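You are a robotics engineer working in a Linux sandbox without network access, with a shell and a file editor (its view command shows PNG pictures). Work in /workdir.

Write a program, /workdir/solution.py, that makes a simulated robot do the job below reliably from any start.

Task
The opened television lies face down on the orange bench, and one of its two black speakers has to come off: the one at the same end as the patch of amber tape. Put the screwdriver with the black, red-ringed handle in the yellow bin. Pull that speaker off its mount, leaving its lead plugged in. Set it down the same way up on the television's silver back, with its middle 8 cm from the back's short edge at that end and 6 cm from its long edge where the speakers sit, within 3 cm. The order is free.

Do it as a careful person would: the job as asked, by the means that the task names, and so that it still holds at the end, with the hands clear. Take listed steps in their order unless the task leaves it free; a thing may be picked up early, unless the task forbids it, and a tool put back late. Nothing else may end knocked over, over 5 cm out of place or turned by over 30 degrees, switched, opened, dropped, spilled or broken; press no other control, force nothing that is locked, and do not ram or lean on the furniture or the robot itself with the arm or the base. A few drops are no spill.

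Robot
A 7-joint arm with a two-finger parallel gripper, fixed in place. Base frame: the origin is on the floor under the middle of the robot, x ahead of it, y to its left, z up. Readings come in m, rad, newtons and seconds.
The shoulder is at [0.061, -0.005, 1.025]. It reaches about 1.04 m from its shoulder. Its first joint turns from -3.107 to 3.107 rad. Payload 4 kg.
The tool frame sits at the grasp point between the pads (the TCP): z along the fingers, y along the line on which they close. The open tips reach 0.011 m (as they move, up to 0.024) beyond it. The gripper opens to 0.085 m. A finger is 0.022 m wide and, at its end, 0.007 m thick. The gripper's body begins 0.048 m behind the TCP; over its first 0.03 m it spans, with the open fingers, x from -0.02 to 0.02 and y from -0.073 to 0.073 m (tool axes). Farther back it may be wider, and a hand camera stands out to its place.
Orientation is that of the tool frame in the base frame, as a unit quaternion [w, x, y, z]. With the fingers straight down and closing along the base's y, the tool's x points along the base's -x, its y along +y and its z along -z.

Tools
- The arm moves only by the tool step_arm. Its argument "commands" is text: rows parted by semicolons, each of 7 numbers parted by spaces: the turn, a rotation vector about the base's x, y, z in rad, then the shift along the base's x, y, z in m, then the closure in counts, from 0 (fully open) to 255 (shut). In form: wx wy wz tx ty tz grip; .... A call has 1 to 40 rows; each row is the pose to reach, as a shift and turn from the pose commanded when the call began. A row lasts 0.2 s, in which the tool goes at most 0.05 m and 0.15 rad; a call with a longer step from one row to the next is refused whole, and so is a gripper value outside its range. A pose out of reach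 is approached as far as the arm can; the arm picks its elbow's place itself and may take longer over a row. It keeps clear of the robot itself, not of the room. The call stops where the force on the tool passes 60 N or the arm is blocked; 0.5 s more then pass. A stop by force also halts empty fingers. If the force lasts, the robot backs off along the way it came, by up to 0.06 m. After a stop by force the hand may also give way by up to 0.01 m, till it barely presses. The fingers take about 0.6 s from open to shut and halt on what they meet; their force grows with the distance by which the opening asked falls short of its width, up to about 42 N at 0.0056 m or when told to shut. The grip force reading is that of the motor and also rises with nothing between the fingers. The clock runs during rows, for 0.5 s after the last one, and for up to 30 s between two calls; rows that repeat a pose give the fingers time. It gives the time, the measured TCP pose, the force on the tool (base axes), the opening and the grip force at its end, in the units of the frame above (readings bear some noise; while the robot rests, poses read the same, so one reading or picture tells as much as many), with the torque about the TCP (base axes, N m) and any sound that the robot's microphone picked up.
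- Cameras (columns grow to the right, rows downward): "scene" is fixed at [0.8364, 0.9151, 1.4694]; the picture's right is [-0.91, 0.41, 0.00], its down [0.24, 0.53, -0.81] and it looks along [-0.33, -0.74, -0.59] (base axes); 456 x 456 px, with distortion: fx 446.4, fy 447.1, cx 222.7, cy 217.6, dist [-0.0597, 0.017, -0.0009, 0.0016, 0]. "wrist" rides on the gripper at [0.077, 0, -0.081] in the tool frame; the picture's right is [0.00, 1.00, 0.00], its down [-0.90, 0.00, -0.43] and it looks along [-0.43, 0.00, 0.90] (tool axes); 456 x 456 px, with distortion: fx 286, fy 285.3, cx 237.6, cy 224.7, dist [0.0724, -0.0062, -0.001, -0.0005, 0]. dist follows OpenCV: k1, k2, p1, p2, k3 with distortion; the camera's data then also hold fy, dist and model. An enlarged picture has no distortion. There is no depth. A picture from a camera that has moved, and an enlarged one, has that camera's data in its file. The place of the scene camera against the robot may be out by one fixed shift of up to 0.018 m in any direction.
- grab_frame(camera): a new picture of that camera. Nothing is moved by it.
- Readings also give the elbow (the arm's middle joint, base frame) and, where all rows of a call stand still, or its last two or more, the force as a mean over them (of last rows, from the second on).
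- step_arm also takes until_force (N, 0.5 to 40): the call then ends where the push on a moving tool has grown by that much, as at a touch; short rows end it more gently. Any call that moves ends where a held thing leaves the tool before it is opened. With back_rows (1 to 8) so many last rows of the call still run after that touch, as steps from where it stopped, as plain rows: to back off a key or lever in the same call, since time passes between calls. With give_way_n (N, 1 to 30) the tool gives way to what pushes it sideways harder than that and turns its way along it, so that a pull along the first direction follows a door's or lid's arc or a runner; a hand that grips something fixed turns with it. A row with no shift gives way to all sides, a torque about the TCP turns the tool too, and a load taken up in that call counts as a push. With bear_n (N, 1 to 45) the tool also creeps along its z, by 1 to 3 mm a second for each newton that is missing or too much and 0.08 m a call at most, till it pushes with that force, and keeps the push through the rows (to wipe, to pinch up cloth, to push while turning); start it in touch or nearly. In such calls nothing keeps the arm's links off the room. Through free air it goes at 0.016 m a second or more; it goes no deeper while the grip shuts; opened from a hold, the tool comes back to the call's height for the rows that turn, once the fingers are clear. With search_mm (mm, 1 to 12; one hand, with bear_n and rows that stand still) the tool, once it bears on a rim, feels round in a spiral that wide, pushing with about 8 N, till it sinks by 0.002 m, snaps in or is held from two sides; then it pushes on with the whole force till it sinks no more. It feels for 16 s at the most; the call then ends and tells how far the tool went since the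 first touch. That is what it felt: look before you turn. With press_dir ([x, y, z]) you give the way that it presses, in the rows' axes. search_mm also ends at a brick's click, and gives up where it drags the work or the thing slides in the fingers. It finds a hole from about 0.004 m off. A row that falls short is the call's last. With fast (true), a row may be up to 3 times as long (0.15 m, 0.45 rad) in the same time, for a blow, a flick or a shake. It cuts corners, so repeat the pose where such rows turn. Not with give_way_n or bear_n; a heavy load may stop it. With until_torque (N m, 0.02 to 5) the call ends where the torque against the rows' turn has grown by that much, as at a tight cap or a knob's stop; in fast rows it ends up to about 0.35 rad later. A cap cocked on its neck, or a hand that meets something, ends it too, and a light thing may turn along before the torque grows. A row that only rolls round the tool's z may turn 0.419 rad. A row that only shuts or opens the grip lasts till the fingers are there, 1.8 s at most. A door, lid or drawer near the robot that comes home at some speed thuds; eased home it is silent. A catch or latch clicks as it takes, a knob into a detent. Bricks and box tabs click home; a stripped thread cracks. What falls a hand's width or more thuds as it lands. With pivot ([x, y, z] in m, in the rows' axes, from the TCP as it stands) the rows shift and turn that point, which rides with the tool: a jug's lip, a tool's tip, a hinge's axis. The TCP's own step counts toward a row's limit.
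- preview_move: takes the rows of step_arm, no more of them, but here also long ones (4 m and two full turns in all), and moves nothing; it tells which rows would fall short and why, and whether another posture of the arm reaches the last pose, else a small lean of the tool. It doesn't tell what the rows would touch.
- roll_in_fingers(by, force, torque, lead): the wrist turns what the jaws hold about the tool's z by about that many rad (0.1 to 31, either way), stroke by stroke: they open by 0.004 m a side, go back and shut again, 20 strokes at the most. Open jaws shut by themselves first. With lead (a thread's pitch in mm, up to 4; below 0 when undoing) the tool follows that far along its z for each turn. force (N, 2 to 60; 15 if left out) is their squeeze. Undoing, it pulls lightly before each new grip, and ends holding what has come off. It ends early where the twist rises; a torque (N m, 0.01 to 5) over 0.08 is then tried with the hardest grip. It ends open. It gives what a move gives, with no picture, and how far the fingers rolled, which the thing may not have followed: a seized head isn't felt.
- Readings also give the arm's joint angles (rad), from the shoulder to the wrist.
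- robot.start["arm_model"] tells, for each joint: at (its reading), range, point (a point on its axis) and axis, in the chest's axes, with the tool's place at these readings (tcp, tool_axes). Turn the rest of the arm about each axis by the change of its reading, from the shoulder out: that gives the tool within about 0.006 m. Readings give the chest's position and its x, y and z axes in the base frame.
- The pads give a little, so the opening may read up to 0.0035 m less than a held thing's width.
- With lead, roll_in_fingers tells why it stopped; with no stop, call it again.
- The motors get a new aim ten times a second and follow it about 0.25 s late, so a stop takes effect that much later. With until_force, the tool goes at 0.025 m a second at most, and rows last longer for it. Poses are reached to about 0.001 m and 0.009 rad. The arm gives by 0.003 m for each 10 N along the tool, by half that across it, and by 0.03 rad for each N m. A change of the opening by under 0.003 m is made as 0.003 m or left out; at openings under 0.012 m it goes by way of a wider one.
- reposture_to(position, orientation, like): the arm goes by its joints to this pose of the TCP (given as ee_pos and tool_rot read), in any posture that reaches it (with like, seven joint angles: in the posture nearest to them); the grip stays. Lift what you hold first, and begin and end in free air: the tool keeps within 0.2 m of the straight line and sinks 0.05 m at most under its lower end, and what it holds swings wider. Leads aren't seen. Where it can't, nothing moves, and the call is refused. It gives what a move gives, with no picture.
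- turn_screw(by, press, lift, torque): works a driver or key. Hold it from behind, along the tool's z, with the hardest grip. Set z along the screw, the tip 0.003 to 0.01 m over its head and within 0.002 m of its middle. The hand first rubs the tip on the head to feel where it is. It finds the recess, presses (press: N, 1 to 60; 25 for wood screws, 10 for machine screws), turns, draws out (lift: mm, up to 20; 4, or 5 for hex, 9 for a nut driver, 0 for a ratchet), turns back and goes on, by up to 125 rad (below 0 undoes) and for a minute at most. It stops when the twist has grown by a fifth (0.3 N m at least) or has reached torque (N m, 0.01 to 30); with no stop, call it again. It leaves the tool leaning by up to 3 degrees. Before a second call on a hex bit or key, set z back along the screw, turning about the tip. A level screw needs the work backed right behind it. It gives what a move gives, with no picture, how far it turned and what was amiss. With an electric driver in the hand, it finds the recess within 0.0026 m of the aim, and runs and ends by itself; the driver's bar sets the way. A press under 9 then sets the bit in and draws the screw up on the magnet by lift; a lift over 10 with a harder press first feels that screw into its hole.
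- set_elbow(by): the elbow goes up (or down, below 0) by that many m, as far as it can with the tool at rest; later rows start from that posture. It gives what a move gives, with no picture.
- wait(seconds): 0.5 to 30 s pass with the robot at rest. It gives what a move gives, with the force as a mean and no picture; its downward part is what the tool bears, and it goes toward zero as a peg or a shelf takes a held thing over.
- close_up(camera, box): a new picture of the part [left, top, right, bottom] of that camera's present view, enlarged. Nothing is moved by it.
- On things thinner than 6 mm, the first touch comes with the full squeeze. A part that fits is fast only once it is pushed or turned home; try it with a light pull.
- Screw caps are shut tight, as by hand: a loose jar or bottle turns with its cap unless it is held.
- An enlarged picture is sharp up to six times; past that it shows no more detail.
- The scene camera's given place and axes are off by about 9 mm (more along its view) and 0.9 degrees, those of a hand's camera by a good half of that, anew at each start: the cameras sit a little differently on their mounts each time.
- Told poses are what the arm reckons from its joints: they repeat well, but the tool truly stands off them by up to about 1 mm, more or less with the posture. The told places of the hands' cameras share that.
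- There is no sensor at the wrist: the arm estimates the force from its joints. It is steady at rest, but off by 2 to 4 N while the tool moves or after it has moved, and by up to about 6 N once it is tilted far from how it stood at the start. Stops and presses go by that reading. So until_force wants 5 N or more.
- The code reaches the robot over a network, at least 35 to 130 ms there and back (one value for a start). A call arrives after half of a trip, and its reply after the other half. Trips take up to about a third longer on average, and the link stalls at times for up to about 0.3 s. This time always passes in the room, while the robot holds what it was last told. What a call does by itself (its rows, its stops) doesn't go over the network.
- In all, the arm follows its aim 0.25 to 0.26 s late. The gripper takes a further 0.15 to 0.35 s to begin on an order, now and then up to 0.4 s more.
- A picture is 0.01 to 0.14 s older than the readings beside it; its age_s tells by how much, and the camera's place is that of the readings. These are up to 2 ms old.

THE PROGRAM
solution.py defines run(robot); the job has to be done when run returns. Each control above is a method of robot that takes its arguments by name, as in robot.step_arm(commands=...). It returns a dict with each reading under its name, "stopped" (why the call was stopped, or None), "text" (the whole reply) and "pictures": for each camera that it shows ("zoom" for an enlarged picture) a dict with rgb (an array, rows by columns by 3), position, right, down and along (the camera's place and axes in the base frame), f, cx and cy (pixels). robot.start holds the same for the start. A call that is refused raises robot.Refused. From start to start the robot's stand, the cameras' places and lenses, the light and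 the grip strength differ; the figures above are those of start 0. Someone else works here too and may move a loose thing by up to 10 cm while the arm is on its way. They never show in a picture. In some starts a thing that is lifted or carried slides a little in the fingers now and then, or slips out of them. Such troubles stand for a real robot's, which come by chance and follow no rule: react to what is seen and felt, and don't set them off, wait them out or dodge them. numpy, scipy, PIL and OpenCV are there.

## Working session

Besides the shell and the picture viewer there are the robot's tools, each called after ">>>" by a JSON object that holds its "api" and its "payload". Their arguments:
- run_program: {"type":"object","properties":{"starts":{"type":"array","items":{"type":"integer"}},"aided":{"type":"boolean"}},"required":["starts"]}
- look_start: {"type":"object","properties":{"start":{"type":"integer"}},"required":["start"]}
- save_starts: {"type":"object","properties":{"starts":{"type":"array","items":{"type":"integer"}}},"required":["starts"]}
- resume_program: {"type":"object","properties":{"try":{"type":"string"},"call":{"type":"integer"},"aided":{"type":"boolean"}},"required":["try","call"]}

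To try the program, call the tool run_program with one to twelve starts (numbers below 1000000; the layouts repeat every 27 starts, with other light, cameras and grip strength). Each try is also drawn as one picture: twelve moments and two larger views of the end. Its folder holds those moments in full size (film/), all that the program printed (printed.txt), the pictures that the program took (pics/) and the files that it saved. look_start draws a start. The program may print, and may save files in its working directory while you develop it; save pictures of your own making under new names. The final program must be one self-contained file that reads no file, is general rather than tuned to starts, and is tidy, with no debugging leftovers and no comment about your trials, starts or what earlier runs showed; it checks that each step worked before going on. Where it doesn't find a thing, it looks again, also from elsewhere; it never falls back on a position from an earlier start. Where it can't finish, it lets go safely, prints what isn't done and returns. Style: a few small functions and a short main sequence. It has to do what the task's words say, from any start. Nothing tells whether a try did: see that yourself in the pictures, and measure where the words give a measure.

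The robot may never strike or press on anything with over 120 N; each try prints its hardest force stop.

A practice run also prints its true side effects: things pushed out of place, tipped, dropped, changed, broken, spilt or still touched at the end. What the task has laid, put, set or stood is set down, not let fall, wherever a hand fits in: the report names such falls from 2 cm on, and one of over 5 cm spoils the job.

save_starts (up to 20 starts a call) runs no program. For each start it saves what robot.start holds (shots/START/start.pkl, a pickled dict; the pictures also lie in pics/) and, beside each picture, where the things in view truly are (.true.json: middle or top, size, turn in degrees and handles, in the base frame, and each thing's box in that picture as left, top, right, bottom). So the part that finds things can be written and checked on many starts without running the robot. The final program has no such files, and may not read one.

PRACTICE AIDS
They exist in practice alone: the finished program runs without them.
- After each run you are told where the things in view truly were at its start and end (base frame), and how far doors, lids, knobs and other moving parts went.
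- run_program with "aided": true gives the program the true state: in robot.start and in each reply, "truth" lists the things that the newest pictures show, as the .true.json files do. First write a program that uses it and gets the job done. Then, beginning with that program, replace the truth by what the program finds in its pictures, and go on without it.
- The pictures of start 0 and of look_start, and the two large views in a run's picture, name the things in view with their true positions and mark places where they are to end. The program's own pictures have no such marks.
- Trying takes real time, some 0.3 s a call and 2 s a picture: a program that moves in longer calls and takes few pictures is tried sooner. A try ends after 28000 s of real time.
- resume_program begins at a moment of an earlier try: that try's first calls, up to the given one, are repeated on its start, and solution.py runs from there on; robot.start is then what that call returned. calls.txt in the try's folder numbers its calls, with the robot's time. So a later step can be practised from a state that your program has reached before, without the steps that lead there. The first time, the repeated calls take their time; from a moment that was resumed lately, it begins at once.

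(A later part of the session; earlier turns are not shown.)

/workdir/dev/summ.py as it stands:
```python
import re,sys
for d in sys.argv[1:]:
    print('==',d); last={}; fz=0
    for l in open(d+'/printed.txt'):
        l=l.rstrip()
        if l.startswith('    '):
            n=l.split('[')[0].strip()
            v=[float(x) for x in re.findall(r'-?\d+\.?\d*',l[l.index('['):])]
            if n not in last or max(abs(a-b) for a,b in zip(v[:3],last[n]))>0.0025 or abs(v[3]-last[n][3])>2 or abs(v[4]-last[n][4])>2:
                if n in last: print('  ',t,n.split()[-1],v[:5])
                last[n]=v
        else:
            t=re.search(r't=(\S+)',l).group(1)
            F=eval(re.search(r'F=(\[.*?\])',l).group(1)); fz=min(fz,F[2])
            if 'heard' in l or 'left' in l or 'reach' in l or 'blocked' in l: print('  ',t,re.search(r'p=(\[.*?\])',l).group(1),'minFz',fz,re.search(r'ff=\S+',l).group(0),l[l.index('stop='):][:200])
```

>>> {"api": "run_program", "payload": {"starts": [1,2,3,4,5,6,7,8], "aided": true}}

```text
start 1: the program ran to its end; ended at 42 s after 35 calls; force stops 0; side effects: none; picture: runs/006_start1/film.png
truly, at the start (base frame, m): black cross-head screwdriver middle [0.487, 0.186, 0.807], turned -150.0 degrees; salvage bin middle [0.52, -0.18, 0.817], turned 0.0 degrees; opened television middle [0.54, 0.403, 0.801], turned -85.0 degrees; right speaker middle [0.401, 0.257, 0.813], turned -85.0 degrees; tin lid middle [0.582, -0.047, 0.784], turned -90.0 degrees
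truly, at the end (base frame, m): salvage bin middle [0.52, -0.18, 0.817], turned 0.0 degrees; opened television middle [0.539, 0.403, 0.801], turned -85.0 degrees; right speaker middle [0.45, 0.198, 0.812], turned -85.0 degrees; board screw middle [0.444, 0.303, 0.804], turned -85.0 degrees; right speaker lead middle [0.445, 0.33, 0.809]; main board middle [0.51, 0.353, 0.812], turned 171.0 degrees; board screw middle [0.565, 0.302, 0.805], turned -85.0 degrees; amber tape middle [0.643, 0.229, 0.8], its own corners [[0.627, 0.255, 0.799], [0.629, 0.202, 0.799], [0.659, 0.202, 0.8], [0.657, 0.256, 0.8]], 100% lying open; tape on the bracket middle [0.4, 0.392, 0.801], its own corners [[0.387, 0.431, 0.801], [0.394, 0.351, 0.801], [0.412, 0.353, 0.801], [0.405, 0.433, 0.801]], 100% lying open; key and sensor board middle [0.368, 0.386, 0.794], turned -85.0 degrees; television bezel middle [0.532, 0.402, 0.789], turned -85.0 degrees; ribbon strand middle [0.611, 0.367, 0.802]; ribbon strand middle [0.613, 0.371, 0.802]; tape on the ribbon middle [0.619, 0.364, 0.801], its own corners [[0.64, 0.397, 0.799], [0.587, 0.343, 0.799], [0.598, 0.331, 0.799], [0.65, 0.386, 0.799]], 100% lying open; key lead plug middle [0.484, 0.438, 0.808], turned 170.0 degrees; ribbon strand middle [0.614, 0.375, 0.803]
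73] stop=None []
go [0.401 0.257 0.835] t=33.3 p=[0.4005, 0.2572, 0.836] F=[-2.7, 0.7, -1.4] T=[-0.04, -0.3, -0.24] gap=0.0224 ff=41.7 q=[0.39, 0.59, -0.37, 1.87, 0.3, 0.74, 0.73] stop=None ['heard: pop']
go [0.401 0.257 0.86 ] t=34.5 p=[0.4006, 0.2571, 0.86] F=[-0.9, 0.3, -3.0] T=[0.03, -0.02, -0.19] gap=0.0224 ff=41.7 q=[0.37, 0.55, -0.39, 1.84, 0.28, 0.8, 0.75] stop=None ['mean force: [-0.94, 0.3, -2.29]']
    black cross-head screwdriver [0.52, -0.182, 0.79] -90.0 2 [0.779, 0.801]
    right speaker [0.401, 0.257, 0.844] -85.0 0 [0.832, 0.857]
    opened television [0.539, 0.403, 0.801] -85.0 0 [0.783, 0.819]
    salvage bin [0.52, -0.18, 0.817] 0.0 0 [0.78, 0.855]
go [0.45  0.198 0.86 ] t=36.1 p=[0.45, 0.1985, 0.8599] F=[-1.7, 1.8, -0.6] T=[-0.05, -0.21, -0.16] gap=0.0224 ff=42.0 q=[0.2, 0.56, -0.39, 1.8, 0.28, 0.82, 0.93] stop=None []
    black cross-head screwdriver [0.52, -0.182, 0.79] -90.0 2 [0.779, 0.801]
    right speaker [0.45, 0.198, 0.844] -85.0 0 [0.832, 0.857]
    opened television [0.539, 0.403, 0.801] -85.0 0 [0.783, 0.819]
    salvage bin [0.52, -0.18, 0.817] 0.0 0 [0.78, 0.855]
go [0.45  0.198 0.815] t=38.7 p=[0.4495, 0.1984, 0.8284] F=[-1.2, 0.2, 0.1] T=[0.19, -0.14, -0.04] gap=0.0224 ff=41.9 q=[0.22, 0.62, -0.37, 1.84, 0.31, 0.74, 0.9] stop=stopped in row 10: the force on the tool changed by as much as was asked; the commanded pose now lies on the row's line, as far along as the tool got ["stopped in row 10: the force on the tool changed by as much as was asked; the commanded pose now lies on the row's line, as far along as the tool got"]
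    black cross-head screwdriver [0.52, -0.182, 0.79] -90.0 2 [0.779, 0.801]
    right speaker [0.45, 0.198, 0.813] -85.0 1 [0.8, 0.826]
    opened television [0.539, 0.403, 0.801] -85.0 0 [0.783, 0.819]
    salvage bin [0.52, -0.18, 0.817] 0.0 0 [0.78, 0.855]
go [0.4495 0.1984 0.8284] t=40.3 p=[0.4498, 0.1984, 0.8284] F=[-1.2, 0.1, 0.3] T=[0.18, -0.15, -0.05] gap=0.0405 ff=0.1 q=[0.22, 0.62, -0.37, 1.84, 0.31, 0.74, 0.9] stop=None ['mean force: [-1.22, 0.07, 0.26]']
go [0.45  0.198 0.93 ] t=41.7 p=[0.4499, 0.1972, 0.9309] F=[-0.6, 1.6, -2.1] T=[-0.03, -0.03, -0.09] gap=0.0405 ff=0.0 q=[0.16, 0.46, -0.44, 1.71, 0.22, 1.02, 0.98] stop=None []
    black cross-head screwdriver [0.52, -0.182, 0.79] -90.0 2 [0.779, 0.801]
    right speaker [0.45, 0.198, 0.812] -85.0 1 [0.799, 0.826]
    opened television [0.539, 0.403, 0.801] -85.0 0 [0.783, 0.819]
    salvage bin [0.52, -0.18, 0.817] 0.0 0 [0.78, 0.855]

start 2: the program ran to its end; ended at 45 s after 34 calls; force stops 0; side effects: none; picture: runs/006_start2/film.png
truly, at the start (base frame, m): black cross-head screwdriver middle [0.537, 0.186, 0.807], turned -150.0 degrees; salvage bin middle [0.57, -0.18, 0.817], turned 0.0 degrees; opened television middle [0.59, 0.403, 0.801], turned -85.0 degrees; right speaker middle [0.451, 0.257, 0.813], turned -85.0 degrees; key and sensor board middle [0.419, 0.386, 0.795], turned -85.0 degrees; tape on the bracket middle [0.45, 0.392, 0.801], its own corners [[0.438, 0.431, 0.801], [0.445, 0.351, 0.801], [0.463, 0.353, 0.801], [0.456, 0.433, 0.801]], 100% lying open; right speaker lead middle [0.477, 0.382, 0.803]; main board middle [0.561, 0.353, 0.812], turned 170.0 degrees
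truly, at the end (base frame, m): black cross-head screwdriver middle [0.57, -0.183, 0.79], turned -90.0 degrees; salvage bin middle [0.57, -0.18, 0.817], turned 0.0 degrees; opened television middle [0.59, 0.403, 0.801], turned -85.0 degrees; right speaker middle [0.501, 0.198, 0.812], turned -85.0 degrees; board screw middle [0.495, 0.303, 0.804], turned -85.0 degrees; right speaker lead middle [0.496, 0.329, 0.809]; main board middle [0.561, 0.353, 0.812], turned 172.0 degrees; board screw middle [0.616, 0.302, 0.805], turned -85.0 degrees; amber tape middle [0.694, 0.229, 0.8], its own corners [[0.678, 0.255, 0.799], [0.68, 0.202, 0.799], [0.71, 0.203, 0.8], [0.708, 0.256, 0.8]], 100% lying open; tape on the bracket middle [0.451, 0.392, 0.801], its own corners [[0.438, 0.431, 0.801], [0.445, 0.351, 0.801], [0.463, 0.353, 0.801], [0.456, 0.433, 0.801]], 100% lying open; television bezel middle [0.583, 0.402, 0.789], turned -85.0 degrees; ribbon strand middle [0.662, 0.367, 0.802]; ribbon strand middle [0.663, 0.371, 0.802]; tape on the ribbon middle [0.67, 0.364, 0.801], its own corners [[0.691, 0.397, 0.799], [0.638, 0.343, 0.799], [0.649, 0.331, 0.799], [0.701, 0.386, 0.799]], 100% lying open; ribbon strand middle [0.665, 0.375, 0.802]; ribbon strand middle [0.666, 0.379, 0.802]
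0.36, 0.82, 0.77] stop=None []
go [0.451 0.257 0.833] t=35.8 p=[0.4513, 0.2571, 0.8317] F=[2.3, 2.6, -0.5] T=[-0.37, 0.3, 0.02] gap=0.0224 ff=34.1 q=[0.3, 0.68, -0.43, 1.72, 0.36, 0.82, 0.77] stop=None ['heard: pop']
go [0.451 0.257 0.86 ] t=37.7 p=[0.4516, 0.2564, 0.8596] F=[1.7, 1.6, 0.3] T=[-0.21, 0.18, 0.08] gap=0.0224 ff=33.7 q=[0.28, 0.64, -0.45, 1.69, 0.33, 0.89, 0.79] stop=None ['mean force: [1.58, 1.45, 0.83]']
    black cross-head screwdriver [0.57, -0.183, 0.79] -90.0 2 [0.779, 0.801]
    right speaker [0.452, 0.256, 0.844] -85.0 0 [0.832, 0.857]
    opened television [0.59, 0.403, 0.801] -85.0 0 [0.783, 0.819]
    salvage bin [0.57, -0.18, 0.817] 0.0 0 [0.78, 0.855]
go [0.5   0.198 0.86 ] t=39.5 p=[0.5007, 0.1978, 0.8594] F=[0.4, 2.1, -0.2] T=[-0.22, 0.04, 0.07] gap=0.0224 ff=33.5 q=[0.13, 0.66, -0.45, 1.64, 0.34, 0.92, 0.95] stop=None []
    black cross-head screwdriver [0.57, -0.183, 0.79] -90.0 2 [0.779, 0.801]
    right speaker [0.501, 0.198, 0.844] -85.0 0 [0.831, 0.856]
    opened television [0.59, 0.403, 0.801] -85.0 0 [0.783, 0.819]
    salvage bin [0.57, -0.18, 0.817] 0.0 0 [0.78, 0.855]
go [0.5   0.198 0.815] t=42.3 p=[0.501, 0.1987, 0.8279] F=[1.3, 1.0, -0.1] T=[-0.06, 0.24, 0.0] gap=0.0224 ff=34.0 q=[0.15, 0.71, -0.43, 1.67, 0.37, 0.84, 0.93] stop=stopped in row 11: the force on the tool changed by as much as was asked; the commanded pose now lies on the row's line, as far along as the tool got ["stopped in row 11: the force on the tool changed by as much as was asked; the commanded pose now lies on the row's line, as far along as the tool got"]
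    black cross-head screwdriver [0.57, -0.183, 0.79] -90.0 2 [0.779, 0.801]
    right speaker [0.501, 0.198, 0.813] -85.0 1 [0.799, 0.826]
    opened television [0.59, 0.403, 0.801] -85.0 0 [0.783, 0.819]
    salvage bin [0.57, -0.18, 0.817] 0.0 0 [0.78, 0.855]
go [0.501  0.1987 0.8279] t=43.7 p=[0.5007, 0.1977, 0.8281] F=[1.3, 0.7, 0.4] T=[-0.06, 0.23, 0.02] gap=0.0405 ff=0.0 q=[0.15, 0.71, -0.43, 1.67, 0.37, 0.84, 0.93] stop=None ['mean force: [1.32, 0.76, 0.29]']
go [0.5   0.198 0.93 ] t=45.1 p=[0.4992, 0.197, 0.9308] F=[1.5, 0.3, 0.2] T=[0.02, 0.18, 0.02] gap=0.0405 ff=0.1 q=[0.1, 0.57, -0.49, 1.55, 0.28, 1.1, 1.0] stop=None []
    black cross-head screwdriver [0.57, -0.183, 0.79] -90.0 2 [0.779, 0.801]
    right speaker [0.501, 0.198, 0.812] -85.0 1 [0.799, 0.826]
    opened television [0.59, 0.403, 0.801] -85.0 0 [0.783, 0.819]
    salvage bin [0.57, -0.18, 0.817] 0.0 0 [0.78, 0.855]

start 3: the program ran to its end; ended at 43 s after 35 calls; force stops 0; side effects: none; picture: runs/006_start3/film.png
truly, at the start (base frame, m): black cross-head screwdriver middle [0.487, 0.136, 0.807], turned -150.0 degrees; salvage bin middle [0.52, -0.23, 0.817], turned 0.0 degrees; opened television middle [0.54, 0.353, 0.801], turned -85.0 degrees; right speaker middle [0.401, 0.207, 0.813], turned -85.0 degrees; main board middle [0.511, 0.303, 0.812], turned 170.0 degrees; right speaker lead middle [0.427, 0.332, 0.803]; board screw middle [0.437, 0.337, 0.804], turned -85.0 degrees; tape on the bracket middle [0.4, 0.342, 0.801], its own corners [[0.388, 0.381, 0.801], [0.395, 0.301, 0.801], [0.413, 0.303, 0.801], [0.406, 0.383, 0.801]], 100% lying open; key and sensor board middle [0.369, 0.336, 0.795], turned -85.0 degrees; speaker lead plug middle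 [0.447, 0.385, 0.808], turned 170.0 degrees; key lead plug middle [0.484, 0.388, 0.808], turned 169.0 degrees; amber tape middle [0.644, 0.179, 0.8], its own corners [[0.628, 0.205, 0.8], [0.63, 0.152, 0.8], [0.66, 0.153, 0.8], [0.658, 0.206, 0.8]], 100% lying open; backlight lead plug middle [0.505, 0.39, 0.808], turned 170.0 degrees; key lead middle [0.438, 0.396, 0.802]; television bezel middle [0.533, 0.352, 0.789], turned -85.0 degrees; ribbon strand middle [0.612, 0.317, 0.802]
truly, at the end (base frame, m): salvage bin middle [0.52, -0.23, 0.817], turned 0.0 degrees; opened television middle [0.54, 0.353, 0.801], turned -85.0 degrees; right speaker middle [0.45, 0.148, 0.812], turned -85.0 degrees; board screw middle [0.445, 0.253, 0.804], turned -85.0 degrees; right speaker lead middle [0.445, 0.28, 0.809]; main board middle [0.51, 0.304, 0.812], turned 170.0 degrees; board screw middle [0.565, 0.253, 0.805], turned -85.0 degrees; amber tape middle [0.643, 0.179, 0.8], its own corners [[0.627, 0.205, 0.8], [0.629, 0.152, 0.8], [0.659, 0.153, 0.8], [0.657, 0.206, 0.8]], 100% lying open; tape on the bracket middle [0.4, 0.343, 0.801], its own corners [[0.387, 0.382, 0.801], [0.395, 0.302, 0.801], [0.413, 0.304, 0.801], [0.405, 0.384, 0.801]], 100% lying open; key and sensor board middle [0.368, 0.336, 0.795], turned -85.0 degrees; television bezel middle [0.532, 0.352, 0.789], turned -85.0 degrees; ribbon strand middle [0.612, 0.317, 0.803]; ribbon strand middle [0.613, 0.321, 0.802]; tape on the ribbon middle [0.62, 0.314, 0.801], its own corners [[0.64, 0.347, 0.799], [0.588, 0.293, 0.799], [0.599, 0.282, 0.799], [0.651, 0.336, 0.8]], 100% lying open; key lead plug middle [0.484, 0.389, 0.808], turned 169.0 degrees; ribbon strand middle [0.614, 0.325, 0.803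]
 stop=None []
go [0.401 0.207 0.835] t=34.9 p=[0.4011, 0.2074, 0.8362] F=[-1.6, -2.1, -1.5] T=[0.2, 0.08, -0.08] gap=0.0226 ff=40.9 q=[0.13, 0.59, -0.59, 1.96, 0.48, 0.74, 0.65] stop=None ['heard: pop']
go [0.401 0.207 0.86 ] t=36.0 p=[0.4006, 0.207, 0.8598] F=[0.3, 0.0, -1.0] T=[0.06, 0.17, 0.03] gap=0.0226 ff=41.1 q=[0.11, 0.55, -0.62, 1.93, 0.44, 0.8, 0.69] stop=None ['mean force: [-0.02, -0.16, -0.96]']
    black cross-head screwdriver [0.52, -0.232, 0.79] -90.0 2 [0.779, 0.801]
    right speaker [0.401, 0.207, 0.844] -85.0 0 [0.831, 0.857]
    opened television [0.54, 0.353, 0.801] -85.0 0 [0.783, 0.819]
    salvage bin [0.52, -0.23, 0.817] 0.0 0 [0.78, 0.855]
go [0.45  0.148 0.86 ] t=37.6 p=[0.4497, 0.1479, 0.8598] F=[-0.9, -1.3, -1.8] T=[0.21, 0.01, 0.04] gap=0.0226 ff=40.7 q=[-0.06, 0.58, -0.62, 1.87, 0.45, 0.83, 0.87] stop=None []
    black cross-head screwdriver [0.52, -0.232, 0.79] -90.0 2 [0.779, 0.801]
    right speaker [0.449, 0.148, 0.844] -85.0 0 [0.831, 0.857]
    opened television [0.54, 0.353, 0.801] -85.0 0 [0.783, 0.819]
    salvage bin [0.52, -0.23, 0.817] 0.0 0 [0.78, 0.855]
go [0.45  0.148 0.815] t=40.4 p=[0.4501, 0.1479, 0.8282] F=[-0.4, -0.7, -0.7] T=[0.11, 0.02, 0.0] gap=0.0226 ff=40.4 q=[-0.04, 0.63, -0.57, 1.9, 0.49, 0.74, 0.84] stop=stopped in row 11: the force on the tool changed by as much as was asked; the commanded pose now lies on the row's line, as far along as the tool got ["stopped in row 11: the force on the tool changed by as much as was asked; the commanded pose now lies on the row's line, as far along as the tool got"]
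    black cross-head screwdriver [0.52, -0.232, 0.79] -90.0 2 [0.779, 0.801]
    right speaker [0.45, 0.148, 0.813] -85.0 1 [0.799, 0.826]
    opened television [0.54, 0.353, 0.801] -85.0 0 [0.783, 0.819]
    salvage bin [0.52, -0.23, 0.817] 0.0 0 [0.78, 0.855]
go [0.4501 0.1479 0.8282] t=41.8 p=[0.4503, 0.1479, 0.8284] F=[-0.5, -0.8, -0.2] T=[0.1, 0.01, 0.0] gap=0.0403 ff=0.1 q=[-0.04, 0.63, -0.57, 1.9, 0.49, 0.74, 0.84] stop=None ['mean force: [-0.48, -0.83, -0.35]']
go [0.45  0.148 0.93 ] t=43.2 p=[0.4499, 0.1483, 0.9305] F=[-0.4, -0.4, -0.2] T=[0.14, 0.0, -0.01] gap=0.0403 ff=0.1 q=[-0.12, 0.47, -0.69, 1.77, 0.34, 1.02, 0.96] stop=None []
    black cross-head screwdriver [0.52, -0.232, 0.79] -90.0 2 [0.779, 0.801]
    right speaker [0.45, 0.148, 0.812] -85.0 1 [0.799, 0.826]
    opened television [0.54, 0.353, 0.801] -85.0 0 [0.783, 0.819]
    salvage bin [0.52, -0.23, 0.817] 0.0 0 [0.78, 0.855]

start 4: the program ran to its end; ended at 43 s after 35 calls; force stops 0; side effects: none; picture: runs/006_start4/film.png
truly, at the start (base frame, m): black cross-head screwdriver middle [0.537, 0.136, 0.807], turned -150.0 degrees; salvage bin middle [0.57, -0.23, 0.817], turned 0.0 degrees; opened television middle [0.59, 0.353, 0.801], turned -85.0 degrees; right speaker middle [0.451, 0.207, 0.813], turned -85.0 degrees; key and sensor board middle [0.419, 0.336, 0.795], turned -85.0 degrees; tape on the bracket middle [0.45, 0.342, 0.801], its own corners [[0.438, 0.381, 0.801], [0.445, 0.301, 0.801], [0.463, 0.303, 0.801], [0.456, 0.383, 0.801]], 100% lying open; right speaker lead middle [0.477, 0.332, 0.803]; left speaker middle [0.427, 0.454, 0.813], turned -85.0 degrees; left speaker lead middle [0.464, 0.412, 0.806]; speaker lead plug middle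 [0.497, 0.385, 0.808], turned 170.0 degrees; key lead middle [0.488, 0.396, 0.802]; main board middle [0.561, 0.303, 0.812], turned 170.0 degrees; key lead plug middle [0.534, 0.388, 0.808], turned 169.0 degrees; backlight lead plug middle [0.555, 0.39, 0.808], turned 170.0 degrees; tape over the leads middle [0.545, 0.42, 0.8], its own corners [[0.51, 0.404, 0.799], [0.584, 0.42, 0.799], [0.581, 0.436, 0.799], [0.506, 0.42, 0.799]], 100% lying open
truly, at the end (base frame, m): black cross-head screwdriver middle [0.57, -0.232, 0.79], turned -90.0 degrees; salvage bin middle [0.57, -0.23, 0.817], turned 0.0 degrees; opened television middle [0.589, 0.352, 0.801], turned -85.0 degrees; right speaker middle [0.499, 0.147, 0.812], turned -85.0 degrees; board screw middle [0.494, 0.253, 0.804], turned -85.0 degrees; right speaker lead middle [0.494, 0.279, 0.809]; main board middle [0.559, 0.303, 0.812], turned 169.0 degrees; board screw middle [0.614, 0.252, 0.805], turned -85.0 degrees; amber tape middle [0.692, 0.178, 0.8], its own corners [[0.676, 0.204, 0.799], [0.678, 0.151, 0.8], [0.708, 0.152, 0.8], [0.706, 0.205, 0.8]], 100% lying open; tape on the bracket middle [0.449, 0.342, 0.801], its own corners [[0.437, 0.381, 0.801], [0.444, 0.301, 0.801], [0.462, 0.303, 0.801], [0.455, 0.383, 0.801]], 100% lying open; key and sensor board middle [0.417, 0.336, 0.795], turned -85.0 degrees; television bezel middle [0.582, 0.352, 0.789], turned -85.0 degrees; ribbon strand middle [0.661, 0.316, 0.802]; ribbon strand middle [0.662, 0.321, 0.802]; tape on the ribbon middle [0.669, 0.313, 0.801], its own corners [[0.689, 0.346, 0.799], [0.637, 0.292, 0.799], [0.648, 0.281, 0.799], [0.7, 0.335, 0.799]], 100% lying open; ribbon strand middle [0.663, 0.325, 0.802]
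 0.83] stop=None []
go [0.451 0.207 0.835] t=34.8 p=[0.4503, 0.2077, 0.8353] F=[0.4, -1.5, -1.2] T=[0.13, 0.07, -0.08] gap=0.0224 ff=32.9 q=[0.17, 0.64, -0.46, 1.81, 0.38, 0.78, 0.84] stop=None ['heard: pop']
go [0.451 0.207 0.86 ] t=35.9 p=[0.4502, 0.2078, 0.8598] F=[1.0, 0.4, -1.6] T=[0.13, -0.07, -0.01] gap=0.0224 ff=32.8 q=[0.15, 0.6, -0.49, 1.78, 0.35, 0.85, 0.86] stop=None ['mean force: [0.67, 0.2, -1.11]']
    black cross-head screwdriver [0.57, -0.232, 0.79] -90.0 2 [0.779, 0.801]
    right speaker [0.45, 0.207, 0.844] -85.0 0 [0.831, 0.856]
    opened television [0.589, 0.352, 0.801] -85.0 0 [0.783, 0.819]
    salvage bin [0.57, -0.23, 0.817] 0.0 0 [0.78, 0.855]
go [0.5   0.148 0.86 ] t=37.6 p=[0.4998, 0.1479, 0.8598] F=[-1.5, 0.6, 0.1] T=[-0.04, -0.34, -0.14] gap=0.0224 ff=32.8 q=[0.0, 0.64, -0.48, 1.7, 0.36, 0.89, 1.03] stop=None []
    black cross-head screwdriver [0.57, -0.232, 0.79] -90.0 2 [0.779, 0.801]
    right speaker [0.499, 0.147, 0.844] -85.0 0 [0.831, 0.856]
    opened television [0.589, 0.352, 0.801] -85.0 0 [0.783, 0.819]
    salvage bin [0.57, -0.23, 0.817] 0.0 0 [0.78, 0.855]
go [0.5   0.148 0.815] t=40.3 p=[0.4994, 0.1483, 0.8294] F=[0.5, -0.5, 3.6] T=[0.14, -0.06, 0.16] gap=0.0224 ff=33.1 q=[0.02, 0.68, -0.46, 1.74, 0.38, 0.81, 1.0] stop=stopped in row 10: the force on the tool changed by as much as was asked; the commanded pose now lies on the row's line, as far along as the tool got ["stopped in row 10: the force on the tool changed by as much as was asked; the commanded pose now lies on the row's line, as far along as the tool got"]
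    black cross-head screwdriver [0.57, -0.232, 0.79] -90.0 2 [0.779, 0.801]
    right speaker [0.499, 0.147, 0.813] -85.0 0 [0.801, 0.826]
    opened television [0.589, 0.352, 0.801] -85.0 0 [0.783, 0.819]
    salvage bin [0.57, -0.23, 0.817] 0.0 0 [0.78, 0.855]
go [0.4994 0.1483 0.8294] t=41.8 p=[0.4994, 0.1483, 0.8295] F=[0.6, -0.4, 2.6] T=[0.1, -0.07, 0.16] gap=0.0403 ff=0.2 q=[0.02, 0.68, -0.46, 1.74, 0.38, 0.81, 1.0] stop=None ['mean force: [0.59, -0.39, 2.7]']
go [0.5   0.148 0.93 ] t=43.1 p=[0.4995, 0.148, 0.93] F=[0.5, 0.2, -1.3] T=[0.22, -0.05, 0.04] gap=0.0403 ff=0.1 q=[-0.03, 0.54, -0.53, 1.61, 0.29, 1.07, 1.08] stop=None []
    black cross-head screwdriver [0.57, -0.232, 0.79] -90.0 2 [0.779, 0.801]
    right speaker [0.499, 0.147, 0.812] -85.0 1 [0.799, 0.826]
    opened television [0.589, 0.352, 0.801] -85.0 0 [0.783, 0.819]
    salvage bin [0.57, -0.23, 0.817] 0.0 0 [0.78, 0.855]

start 5: the program ran to its end; ended at 44 s after 35 calls; force stops 0; side effects: none; picture: runs/006_start5/film.png
truly, at the start (base frame, m): black cross-head screwdriver middle [0.587, 0.136, 0.807], turned -150.0 degrees; salvage bin middle [0.62, -0.23, 0.817], turned 0.0 degrees; opened television middle [0.64, 0.353, 0.801], turned -85.0 degrees; right speaker middle [0.501, 0.207, 0.813], turned -85.0 degrees; tin lid middle [0.682, -0.097, 0.784], turned -90.0 degrees
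truly, at the end (base frame, m): black cross-head screwdriver middle [0.62, -0.232, 0.79], turned -90.0 degrees; salvage bin middle [0.62, -0.23, 0.817], turned 0.0 degrees; opened television middle [0.639, 0.353, 0.801], turned -85.0 degrees; right speaker middle [0.549, 0.148, 0.812], turned -85.0 degrees; board screw middle [0.544, 0.253, 0.804], turned -85.0 degrees; right speaker lead middle [0.544, 0.28, 0.809]; main board middle [0.609, 0.303, 0.812], turned 170.0 degrees; board screw middle [0.664, 0.252, 0.805], turned -85.0 degrees; amber tape middle [0.742, 0.178, 0.8], its own corners [[0.726, 0.204, 0.8], [0.728, 0.151, 0.8], [0.758, 0.152, 0.8], [0.756, 0.205, 0.8]], 100% lying open; tape on the bracket middle [0.499, 0.342, 0.801], its own corners [[0.487, 0.381, 0.801], [0.494, 0.301, 0.801], [0.512, 0.303, 0.801], [0.505, 0.383, 0.801]], 100% lying open; key and sensor board middle [0.467, 0.336, 0.795], turned -85.0 degrees; television bezel middle [0.632, 0.352, 0.789], turned -85.0 degrees; ribbon strand middle [0.711, 0.316, 0.803]; tape on the ribbon middle [0.719, 0.313, 0.801], its own corners [[0.739, 0.346, 0.799], [0.687, 0.292, 0.799], [0.698, 0.281, 0.799], [0.75, 0.335, 0.799]], 100% lying open; ribbon strand middle [0.712, 0.321, 0.802]; ribbon strand middle [0.713, 0.325, 0.803]
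ne []
go [0.501 0.207 0.835] t=34.6 p=[0.5, 0.2067, 0.834] F=[-0.7, 1.0, -0.2] T=[-0.1, -0.08, -0.17] gap=0.0225 ff=35.5 q=[0.22, 0.69, -0.35, 1.66, 0.3, 0.85, 0.97] stop=None ['heard: pop']
go [0.501 0.207 0.86 ] t=36.6 p=[0.5008, 0.2077, 0.8599] F=[-0.4, 1.0, -0.7] T=[-0.25, -0.17, -0.04] gap=0.0225 ff=35.7 q=[0.21, 0.65, -0.36, 1.63, 0.28, 0.92, 0.98] stop=None ['mean force: [-0.58, 0.46, -0.89]']
    black cross-head screwdriver [0.62, -0.232, 0.79] -90.0 2 [0.779, 0.801]
    right speaker [0.5, 0.207, 0.844] -85.0 0 [0.832, 0.857]
    opened television [0.639, 0.352, 0.801] -85.0 0 [0.783, 0.819]
    salvage bin [0.62, -0.23, 0.817] 0.0 0 [0.78, 0.855]
go [0.55  0.148 0.86 ] t=38.2 p=[0.5495, 0.1481, 0.8597] F=[-1.8, 0.9, 0.6] T=[-0.3, -0.41, -0.01] gap=0.0225 ff=35.2 q=[0.08, 0.7, -0.36, 1.54, 0.29, 0.96, 1.13] stop=None []
    black cross-head screwdriver [0.62, -0.232, 0.79] -90.0 2 [0.779, 0.801]
    right speaker [0.549, 0.148, 0.844] -85.0 0 [0.832, 0.857]
    opened television [0.639, 0.352, 0.801] -85.0 0 [0.783, 0.819]
    salvage bin [0.62, -0.23, 0.817] 0.0 0 [0.78, 0.855]
go [0.55  0.148 0.815] t=40.9 p=[0.5495, 0.1482, 0.8281] F=[-1.6, -0.6, 1.2] T=[-0.13, -0.26, -0.11] gap=0.0225 ff=35.8 q=[0.08, 0.74, -0.35, 1.57, 0.31, 0.89, 1.12] stop=stopped in row 11: the force on the tool changed by as much as was asked; the commanded pose now lies on the row's line, as far along as the tool got ["stopped in row 11: the force on the tool changed by as much as was asked; the commanded pose now lies on the row's line, as far along as the tool got"]
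    black cross-head screwdriver [0.62, -0.232, 0.79] -90.0 2 [0.779, 0.801]
    right speaker [0.549, 0.148, 0.813] -85.0 1 [0.799, 0.826]
    opened television [0.639, 0.353, 0.801] -85.0 0 [0.783, 0.819]
    salvage bin [0.62, -0.23, 0.817] 0.0 0 [0.78, 0.855]
go [0.5495 0.1482 0.8281] t=42.5 p=[0.5496, 0.1481, 0.8281] F=[-1.4, -0.7, 1.5] T=[-0.13, -0.24, -0.11] gap=0.0405 ff=0.1 q=[0.08, 0.74, -0.35, 1.57, 0.31, 0.88, 1.12] stop=None ['mean force: [-1.44, -0.67, 1.39]']
go [0.55  0.148 0.93 ] t=43.9 p=[0.5498, 0.1481, 0.9308] F=[-1.8, 0.9, 3.0] T=[-0.19, -0.21, -0.43] gap=0.0405 ff=0.0 q=[0.06, 0.61, -0.4, 1.44, 0.25, 1.14, 1.17] stop=None []
    black cross-head screwdriver [0.62, -0.232, 0.79] -90.0 2 [0.779, 0.801]
    right speaker [0.549, 0.148, 0.812] -85.0 1 [0.799, 0.826]
    opened television [0.639, 0.353, 0.801] -85.0 0 [0.783, 0.819]
    salvage bin [0.62, -0.23, 0.817] 0.0 0 [0.78, 0.855]

start 6: the program ran to its end; ended at 45 s after 36 calls; force stops 0; side effects: none; picture: runs/006_start6/film.png
truly, at the start (base frame, m): black cross-head screwdriver middle [0.487, 0.186, 0.807], turned -150.0 degrees; salvage bin middle [0.52, -0.18, 0.817], turned 0.0 degrees; opened television middle [0.54, 0.403, 0.801], turned -85.0 degrees; right speaker middle [0.401, 0.257, 0.813], turned -85.0 degrees; main board middle [0.511, 0.353, 0.812], turned 170.0 degrees; right speaker lead middle [0.427, 0.382, 0.803]; key and sensor board middle [0.369, 0.386, 0.795], turned -85.0 degrees; tape on the bracket middle [0.4, 0.392, 0.801], its own corners [[0.388, 0.431, 0.801], [0.395, 0.351, 0.801], [0.413, 0.353, 0.801], [0.406, 0.433, 0.801]], 100% lying open; speaker lead plug middle [0.447, 0.435, 0.808], turned 170.0 degrees
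truly, at the end (base frame, m): black cross-head screwdriver middle [0.521, -0.183, 0.79], turned -90.0 degrees; salvage bin middle [0.52, -0.18, 0.817], turned 0.0 degrees; opened television middle [0.54, 0.402, 0.801], turned -85.0 degrees; right speaker middle [0.45, 0.197, 0.812], turned -85.0 degrees; board screw middle [0.445, 0.303, 0.804], turned -85.0 degrees; right speaker lead middle [0.445, 0.329, 0.809]; main board middle [0.51, 0.353, 0.812], turned 171.0 degrees; board screw middle [0.565, 0.302, 0.805], turned -85.0 degrees; amber tape middle [0.643, 0.228, 0.8], its own corners [[0.627, 0.255, 0.8], [0.629, 0.201, 0.8], [0.659, 0.202, 0.8], [0.657, 0.255, 0.8]], 100% lying open; tape on the bracket middle [0.4, 0.392, 0.801], its own corners [[0.387, 0.431, 0.801], [0.395, 0.351, 0.801], [0.413, 0.353, 0.801], [0.405, 0.433, 0.801]], 100% lying open; television bezel middle [0.533, 0.402, 0.789], turned -85.0 degrees; ribbon strand middle [0.612, 0.366, 0.802]; ribbon strand middle [0.613, 0.37, 0.802]; tape on the ribbon middle [0.62, 0.363, 0.801], its own corners [[0.64, 0.397, 0.799], [0.588, 0.342, 0.799], [0.599, 0.331, 0.799], [0.651, 0.385, 0.799]], 100% lying open; ribbon strand middle [0.614, 0.375, 0.803]; ribbon strand middle [0.615, 0.379, 0.802]
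, 0.64] stop=None []
go [0.401 0.257 0.837] t=36.4 p=[0.4014, 0.2574, 0.8394] F=[-1.7, -1.7, -1.9] T=[-0.02, 0.24, 0.18] gap=0.0225 ff=40.8 q=[0.31, 0.61, -0.48, 1.86, 0.39, 0.78, 0.65] stop=None ['heard: pop']
go [0.401 0.257 0.86 ] t=37.5 p=[0.4016, 0.257, 0.8604] F=[0.7, -1.2, 0.4] T=[0.37, 0.19, 0.13] gap=0.0225 ff=41.2 q=[0.3, 0.57, -0.51, 1.83, 0.36, 0.83, 0.67] stop=None ['mean force: [0.19, -1.1, 0.75]']
    black cross-head screwdriver [0.521, -0.183, 0.79] -90.0 2 [0.779, 0.801]
    right speaker [0.401, 0.257, 0.845] -85.0 0 [0.832, 0.857]
    opened television [0.54, 0.402, 0.801] -85.0 0 [0.783, 0.819]
    salvage bin [0.52, -0.18, 0.817] 0.0 0 [0.78, 0.855]
go [0.45  0.198 0.86 ] t=39.1 p=[0.4504, 0.1983, 0.8604] F=[-0.7, 1.1, -2.5] T=[-0.13, 0.01, 0.17] gap=0.0225 ff=41.1 q=[0.13, 0.59, -0.51, 1.79, 0.37, 0.85, 0.85] stop=None []
    black cross-head screwdriver [0.521, -0.183, 0.79] -90.0 2 [0.779, 0.801]
    right speaker [0.45, 0.198, 0.844] -85.0 0 [0.832, 0.857]
    opened television [0.54, 0.402, 0.801] -85.0 0 [0.783, 0.819]
    salvage bin [0.52, -0.18, 0.817] 0.0 0 [0.78, 0.855]
go [0.45  0.198 0.815] t=41.9 p=[0.4507, 0.1981, 0.8285] F=[1.4, 1.4, -0.6] T=[-0.08, 0.31, 0.23] gap=0.0225 ff=40.7 q=[0.15, 0.65, -0.47, 1.83, 0.4, 0.77, 0.82] stop=stopped in row 11: the force on the tool changed by as much as was asked; the commanded pose now lies on the row's line, as far along as the tool got ["stopped in row 11: the force on the tool changed by as much as was asked; the commanded pose now lies on the row's line, as far along as the tool got"]
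    black cross-head screwdriver [0.521, -0.183, 0.79] -90.0 2 [0.779, 0.801]
    right speaker [0.451, 0.198, 0.813] -85.0 1 [0.799, 0.826]
    opened television [0.54, 0.402, 0.801] -85.0 0 [0.783, 0.819]
    salvage bin [0.52, -0.18, 0.817] 0.0 0 [0.78, 0.855]
go [0.4507 0.1981 0.8285] t=43.3 p=[0.4499, 0.1978, 0.8285] F=[1.4, 0.9, -0.3] T=[-0.01, 0.4, 0.3] gap=0.0405 ff=0.3 q=[0.15, 0.64, -0.47, 1.83, 0.4, 0.77, 0.82] stop=None ['mean force: [1.45, 1.04, -0.34]']
go [0.45  0.198 0.93 ] t=44.7 p=[0.4495, 0.1983, 0.9306] F=[0.5, 1.8, -1.9] T=[-0.32, 0.21, 0.09] gap=0.0405 ff=0.1 q=[0.09, 0.49, -0.56, 1.7, 0.29, 1.04, 0.92] stop=None []
    black cross-head screwdriver [0.521, -0.183, 0.79] -90.0 2 [0.779, 0.801]
    right speaker [0.45, 0.197, 0.812] -85.0 1 [0.799, 0.826]
    opened television [0.54, 0.402, 0.801] -85.0 0 [0.783, 0.819]
    salvage bin [0.52, -0.18, 0.817] 0.0 0 [0.78, 0.855]

start 7: the program ran to its end; ended at 45 s after 36 calls; force stops 0; side effects: none; picture: runs/006_start7/film.png
truly, at the start (base frame, m): black cross-head screwdriver middle [0.537, 0.186, 0.807], turned -150.0 degrees; salvage bin middle [0.57, -0.18, 0.817], turned 0.0 degrees; opened television middle [0.59, 0.403, 0.801], turned -85.0 degrees; right speaker middle [0.451, 0.257, 0.813], turned -85.0 degrees; key and sensor board middle [0.419, 0.386, 0.795], turned -85.0 degrees; tape on the bracket middle [0.45, 0.392, 0.801], its own corners [[0.438, 0.431, 0.801], [0.445, 0.351, 0.801], [0.463, 0.353, 0.801], [0.456, 0.433, 0.801]], 100% lying open; right speaker lead middle [0.477, 0.382, 0.803]; main board middle [0.561, 0.353, 0.812], turned 170.0 degrees; speaker lead plug middle [0.497, 0.435, 0.808], turned 170.0 degrees; left speaker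 lead middle [0.464, 0.462, 0.806]; key lead middle [0.488, 0.446, 0.802]; left speaker middle [0.427, 0.504, 0.813], turned -85.0 degrees; key lead plug middle [0.534, 0.438, 0.808], turned 169.0 degrees; backlight lead plug middle [0.555, 0.44, 0.808], turned 170.0 degrees; television bezel middle [0.583, 0.402, 0.789], turned -85.0 degrees; tape over the leads middle [0.545, 0.47, 0.8], its own corners [[0.51, 0.454, 0.799], [0.584, 0.47, 0.799], [0.581, 0.486, 0.799], [0.506, 0.47, 0.799]], 100% lying open
truly, at the end (base frame, m): black cross-head screwdriver middle [0.57, -0.183, 0.79], turned -90.0 degrees; salvage bin middle [0.57, -0.18, 0.817], turned 0.0 degrees; opened television middle [0.589, 0.402, 0.801], turned -85.0 degrees; right speaker middle [0.501, 0.198, 0.812], turned -85.0 degrees; board screw middle [0.494, 0.302, 0.804], turned -85.0 degrees; right speaker lead middle [0.495, 0.329, 0.809]; main board middle [0.56, 0.353, 0.812], turned 171.0 degrees; board screw middle [0.615, 0.302, 0.805], turned -85.0 degrees; amber tape middle [0.693, 0.228, 0.8], its own corners [[0.677, 0.254, 0.799], [0.678, 0.201, 0.799], [0.708, 0.202, 0.8], [0.707, 0.255, 0.8]], 100% lying open; tape on the bracket middle [0.45, 0.392, 0.801], its own corners [[0.437, 0.431, 0.801], [0.444, 0.351, 0.801], [0.462, 0.353, 0.801], [0.455, 0.433, 0.801]], 100% lying open; key and sensor board middle [0.418, 0.386, 0.794], turned -85.0 degrees; television bezel middle [0.582, 0.402, 0.789], turned -85.0 degrees; ribbon strand middle [0.661, 0.366, 0.802]; ribbon strand middle [0.663, 0.37, 0.802]; tape on the ribbon middle [0.67, 0.363, 0.801], its own corners [[0.69, 0.396, 0.799], [0.637, 0.342, 0.799], [0.648, 0.331, 0.799], [0.7, 0.385, 0.799]], 100% lying open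; ribbon strand middle [0.664, 0.374, 0.803]
] stop=None []
go [0.451 0.257 0.837] t=36.4 p=[0.4512, 0.2571, 0.8385] F=[-3.8, -0.4, -2.0] T=[0.03, -0.32, 0.19] gap=0.0223 ff=43.2 q=[0.29, 0.67, -0.44, 1.72, 0.36, 0.83, 0.77] stop=None ['heard: pop']
go [0.451 0.257 0.86 ] t=37.5 p=[0.4517, 0.2575, 0.86] F=[-0.9, 0.6, -0.8] T=[-0.18, -0.11, 0.02] gap=0.0223 ff=43.0 q=[0.28, 0.64, -0.46, 1.69, 0.34, 0.89, 0.78] stop=None ['mean force: [-0.85, 0.37, -0.64]']
    black cross-head screwdriver [0.57, -0.183, 0.79] -90.0 2 [0.779, 0.801]
    right speaker [0.451, 0.257, 0.844] -85.0 0 [0.832, 0.857]
    opened television [0.589, 0.402, 0.801] -85.0 0 [0.783, 0.819]
    salvage bin [0.57, -0.18, 0.817] 0.0 0 [0.78, 0.855]
go [0.5   0.198 0.86 ] t=39.2 p=[0.5004, 0.1976, 0.86] F=[-2.4, 1.9, -1.3] T=[-0.3, -0.54, 0.07] gap=0.0223 ff=43.2 q=[0.13, 0.66, -0.46, 1.64, 0.34, 0.92, 0.95] stop=None []
    black cross-head screwdriver [0.57, -0.183, 0.79] -90.0 2 [0.779, 0.801]
    right speaker [0.5, 0.197, 0.844] -85.0 0 [0.832, 0.857]
    opened television [0.589, 0.402, 0.801] -85.0 0 [0.783, 0.819]
    salvage bin [0.57, -0.18, 0.817] 0.0 0 [0.78, 0.855]
go [0.5   0.198 0.815] t=41.9 p=[0.5008, 0.1983, 0.8286] F=[-2.4, 0.6, -0.7] T=[-0.17, -0.49, -0.13] gap=0.0223 ff=43.2 q=[0.14, 0.71, -0.43, 1.67, 0.37, 0.84, 0.92] stop=stopped in row 11: the force on the tool changed by as much as was asked; the commanded pose now lies on the row's line, as far along as the tool got ["stopped in row 11: the force on the tool changed by as much as was asked; the commanded pose now lies on the row's line, as far along as the tool got"]
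    black cross-head screwdriver [0.57, -0.183, 0.79] -90.0 2 [0.779, 0.801]
    right speaker [0.5, 0.198, 0.813] -85.0 1 [0.8, 0.826]
    opened television [0.589, 0.402, 0.801] -85.0 0 [0.783, 0.819]
    salvage bin [0.57, -0.18, 0.817] 0.0 0 [0.78, 0.855]
go [0.5008 0.1983 0.8286] t=43.4 p=[0.5009, 0.1982, 0.8286] F=[-2.6, 0.6, -0.3] T=[-0.11, -0.48, -0.01] gap=0.0403 ff=0.1 q=[0.14, 0.71, -0.43, 1.67, 0.37, 0.84, 0.92] stop=None ['mean force: [-2.54, 0.5, -0.23]']
go [0.5   0.198 0.93 ] t=44.8 p=[0.4989, 0.1978, 0.9303] F=[-1.0, 0.5, -1.4] T=[0.1, -0.3, 0.07] gap=0.0403 ff=0.1 q=[0.1, 0.57, -0.5, 1.55, 0.29, 1.1, 0.99] stop=None []
    black cross-head screwdriver [0.57, -0.183, 0.79] -90.0 2 [0.779, 0.801]
    right speaker [0.501, 0.198, 0.812] -85.0 1 [0.799, 0.826]
    opened television [0.589, 0.402, 0.801] -85.0 0 [0.783, 0.819]
    salvage bin [0.57, -0.18, 0.817] 0.0 0 [0.78, 0.855]

start 8: the program ran to its end; ended at 43 s after 35 calls; force stops 0; side effects: none; picture: runs/006_start8/film.png
truly, at the start (base frame, m): black cross-head screwdriver middle [0.487, 0.136, 0.807], turned -150.0 degrees; salvage bin middle [0.52, -0.23, 0.817], turned 0.0 degrees; opened television middle [0.54, 0.353, 0.801], turned -85.0 degrees; right speaker middle [0.401, 0.207, 0.813], turned -85.0 degrees; tin lid middle [0.582, -0.097, 0.784], turned -90.0 degrees
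truly, at the end (base frame, m): black cross-head screwdriver middle [0.52, -0.232, 0.79], turned -90.0 degrees; salvage bin middle [0.52, -0.23, 0.817], turned 0.0 degrees; opened television middle [0.539, 0.352, 0.801], turned -85.0 degrees; right speaker middle [0.45, 0.149, 0.812], turned -85.0 degrees; board screw middle [0.444, 0.253, 0.804], turned -85.0 degrees; right speaker lead middle [0.444, 0.28, 0.809]; main board middle [0.51, 0.303, 0.812], turned 170.0 degrees; board screw middle [0.565, 0.252, 0.805], turned -85.0 degrees; amber tape middle [0.642, 0.178, 0.8], its own corners [[0.627, 0.204, 0.8], [0.628, 0.151, 0.8], [0.658, 0.152, 0.8], [0.657, 0.205, 0.8]], 100% lying open; tape on the bracket middle [0.4, 0.342, 0.801], its own corners [[0.387, 0.381, 0.801], [0.394, 0.301, 0.801], [0.412, 0.303, 0.801], [0.405, 0.383, 0.801]], 100% lying open; key and sensor board middle [0.368, 0.336, 0.795], turned -85.0 degrees; television bezel middle [0.532, 0.352, 0.789], turned -85.0 degrees; ribbon strand middle [0.611, 0.316, 0.802]; ribbon strand middle [0.612, 0.321, 0.802]; tape on the ribbon middle [0.619, 0.314, 0.801], its own corners [[0.64, 0.347, 0.799], [0.587, 0.292, 0.799], [0.598, 0.281, 0.799], [0.65, 0.335, 0.799]], 100% lying open; ribbon strand middle [0.614, 0.325, 0.803]
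6, 0.69, 0.76] stop=None []
go [0.401 0.207 0.835] t=33.9 p=[0.4009, 0.2072, 0.8357] F=[-1.2, 0.3, 0.9] T=[-0.17, -0.07, 0.15] gap=0.0223 ff=34.0 q=[0.24, 0.56, -0.43, 1.96, 0.36, 0.7, 0.77] stop=None ['heard: pop']
go [0.401 0.207 0.86 ] t=35.1 p=[0.4012, 0.2075, 0.8605] F=[0.9, 1.0, 0.1] T=[-0.1, 0.16, -0.18] gap=0.0223 ff=33.8 q=[0.22, 0.51, -0.46, 1.93, 0.32, 0.78, 0.8] stop=None ['mean force: [0.8, 1.17, 0.74]']
    black cross-head screwdriver [0.52, -0.232, 0.79] -90.0 2 [0.779, 0.801]
    right speaker [0.4, 0.207, 0.844] -85.0 0 [0.832, 0.857]
    opened television [0.539, 0.352, 0.801] -85.0 0 [0.783, 0.819]
    salvage bin [0.52, -0.23, 0.817] 0.0 0 [0.78, 0.855]
go [0.45  0.148 0.86 ] t=36.8 p=[0.4508, 0.1481, 0.8595] F=[0.5, 2.0, -0.7] T=[-0.25, 0.22, 0.14] gap=0.0223 ff=33.9 q=[0.04, 0.55, -0.46, 1.87, 0.33, 0.8, 0.98] stop=None []
    black cross-head screwdriver [0.52, -0.232, 0.79] -90.0 2 [0.779, 0.801]
    right speaker [0.45, 0.148, 0.843] -85.0 0 [0.831, 0.856]
    opened television [0.539, 0.353, 0.801] -85.0 0 [0.783, 0.819]
    salvage bin [0.52, -0.23, 0.817] 0.0 0 [0.78, 0.855]
go [0.45  0.148 0.815] t=39.6 p=[0.45, 0.1484, 0.8289] F=[0.3, 1.5, 0.0] T=[-0.21, -0.03, 0.22] gap=0.0223 ff=33.9 q=[0.06, 0.6, -0.43, 1.9, 0.37, 0.71, 0.95] stop=stopped in row 10: the force on the tool changed by as much as was asked; the commanded pose now lies on the row's line, as far along as the tool got ["stopped in row 10: the force on the tool changed by as much as was asked; the commanded pose now lies on the row's line, as far along as the tool got"]
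    black cross-head screwdriver [0.52, -0.232, 0.79] -90.0 2 [0.779, 0.801]
    right speaker [0.449, 0.148, 0.813] -85.0 1 [0.799, 0.826]
    opened television [0.539, 0.352, 0.801] -85.0 0 [0.783, 0.819]
    salvage bin [0.52, -0.23, 0.817] 0.0 0 [0.78, 0.855]
go [0.45   0.1484 0.8289] t=41.1 p=[0.4502, 0.1485, 0.8291] F=[0.2, 1.5, 0.6] T=[-0.22, -0.02, 0.22] gap=0.0403 ff=0.0 q=[0.06, 0.6, -0.43, 1.9, 0.37, 0.71, 0.95] stop=None ['mean force: [0.13, 1.47, 0.36]']
go [0.45  0.148 0.93 ] t=42.5 p=[0.4495, 0.1481, 0.9305] F=[-0.4, 0.3, 0.8] T=[-0.05, -0.29, 0.01] gap=0.0403 ff=0.0 q=[-0.01, 0.43, -0.52, 1.77, 0.25, 1.0, 1.06] stop=None []
    black cross-head screwdriver [0.52, -0.232, 0.79] -90.0 2 [0.779, 0.801]
    right speaker [0.45, 0.149, 0.812] -85.0 1 [0.799, 0.826]
    opened television [0.539, 0.352, 0.801] -85.0 0 [0.783, 0.819]
    salvage bin [0.52, -0.23, 0.817] 0.0 0 [0.78, 0.855]
```

```bash
cd /workdir; python3 dev/summ.py runs/006_start* | grep -v -E "screwdriver \[0.(5|6)[0-9]*, -0\.(18|23|16|22)[0-9]*, 0.(79|81|90)" | cut -c1-130 | head -70
```

```text
== runs/006_start1
   14.2 screwdriver [0.487, 0.186, 0.903, -150.0, 2.0]
   33.3 [0.4005, 0.2572, 0.836] minFz -10.4 ff=41.7 stop=None ['heard: pop']
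   34.5 speaker [0.401, 0.257, 0.844, -85.0, 0.0]
   36.1 speaker [0.45, 0.198, 0.844, -85.0, 0.0]
   38.7 speaker [0.45, 0.198, 0.813, -85.0, 1.0]
== runs/006_start2
   16.1 screwdriver [0.537, 0.186, 0.903, -150.0, 2.0]
   35.8 [0.4513, 0.2571, 0.8317] minFz -3.9 ff=34.1 stop=None ['heard: pop']
   37.7 speaker [0.452, 0.256, 0.844, -85.0, 0.0]
   39.5 speaker [0.501, 0.198, 0.844, -85.0, 0.0]
   42.3 speaker [0.501, 0.198, 0.813, -85.0, 1.0]
== runs/006_start3
   15.3 screwdriver [0.487, 0.136, 0.903, -150.0, 2.0]
   34.9 [0.4011, 0.2074, 0.8362] minFz -12.4 ff=40.9 stop=None ['heard: pop']
   36.0 speaker [0.401, 0.207, 0.844, -85.0, 0.0]
   37.6 speaker [0.449, 0.148, 0.844, -85.0, 0.0]
   40.4 speaker [0.45, 0.148, 0.813, -85.0, 1.0]
== runs/006_start4
   14.9 screwdriver [0.537, 0.137, 0.903, -150.0, 2.0]
   34.8 [0.4503, 0.2077, 0.8353] minFz -8.0 ff=32.9 stop=None ['heard: pop']
   35.9 speaker [0.45, 0.207, 0.844, -85.0, 0.0]
   37.6 speaker [0.499, 0.147, 0.844, -85.0, 0.0]
   40.3 speaker [0.499, 0.147, 0.813, -85.0, 0.0]
== runs/006_start5
   13.8 screwdriver [0.587, 0.137, 0.902, -150.0, 2.0]
   34.6 [0.5, 0.2067, 0.834] minFz -8.5 ff=35.5 stop=None ['heard: pop']
   36.6 speaker [0.5, 0.207, 0.844, -85.0, 0.0]
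   38.2 speaker [0.549, 0.148, 0.844, -85.0, 0.0]
   40.9 speaker [0.549, 0.148, 0.813, -85.0, 1.0]
== runs/006_start6
   15.8 screwdriver [0.487, 0.186, 0.903, -150.0, 2.0]
   36.4 [0.4014, 0.2574, 0.8394] minFz -14.4 ff=40.8 stop=None ['heard: pop']
   37.5 speaker [0.401, 0.257, 0.845, -85.0, 0.0]
   39.1 speaker [0.45, 0.198, 0.844, -85.0, 0.0]
   41.9 speaker [0.451, 0.198, 0.813, -85.0, 1.0]
== runs/006_start7
   15.9 screwdriver [0.537, 0.186, 0.903, -150.0, 2.0]
   36.4 [0.4512, 0.2571, 0.8385] minFz -14.1 ff=43.2 stop=None ['heard: pop']
   37.5 speaker [0.451, 0.257, 0.844, -85.0, 0.0]
   39.2 speaker [0.5, 0.197, 0.844, -85.0, 0.0]
   41.9 speaker [0.5, 0.198, 0.813, -85.0, 1.0]
== runs/006_start8
   14.0 screwdriver [0.487, 0.136, 0.903, -150.0, 2.0]
   33.9 [0.4009, 0.2072, 0.8357] minFz -8.6 ff=34.0 stop=None ['heard: pop']
   35.1 speaker [0.4, 0.207, 0.844, -85.0, 0.0]
   36.8 speaker [0.45, 0.148, 0.843, -85.0, 0.0]
   39.6 speaker [0.449, 0.148, 0.813, -85.0, 1.0]
```

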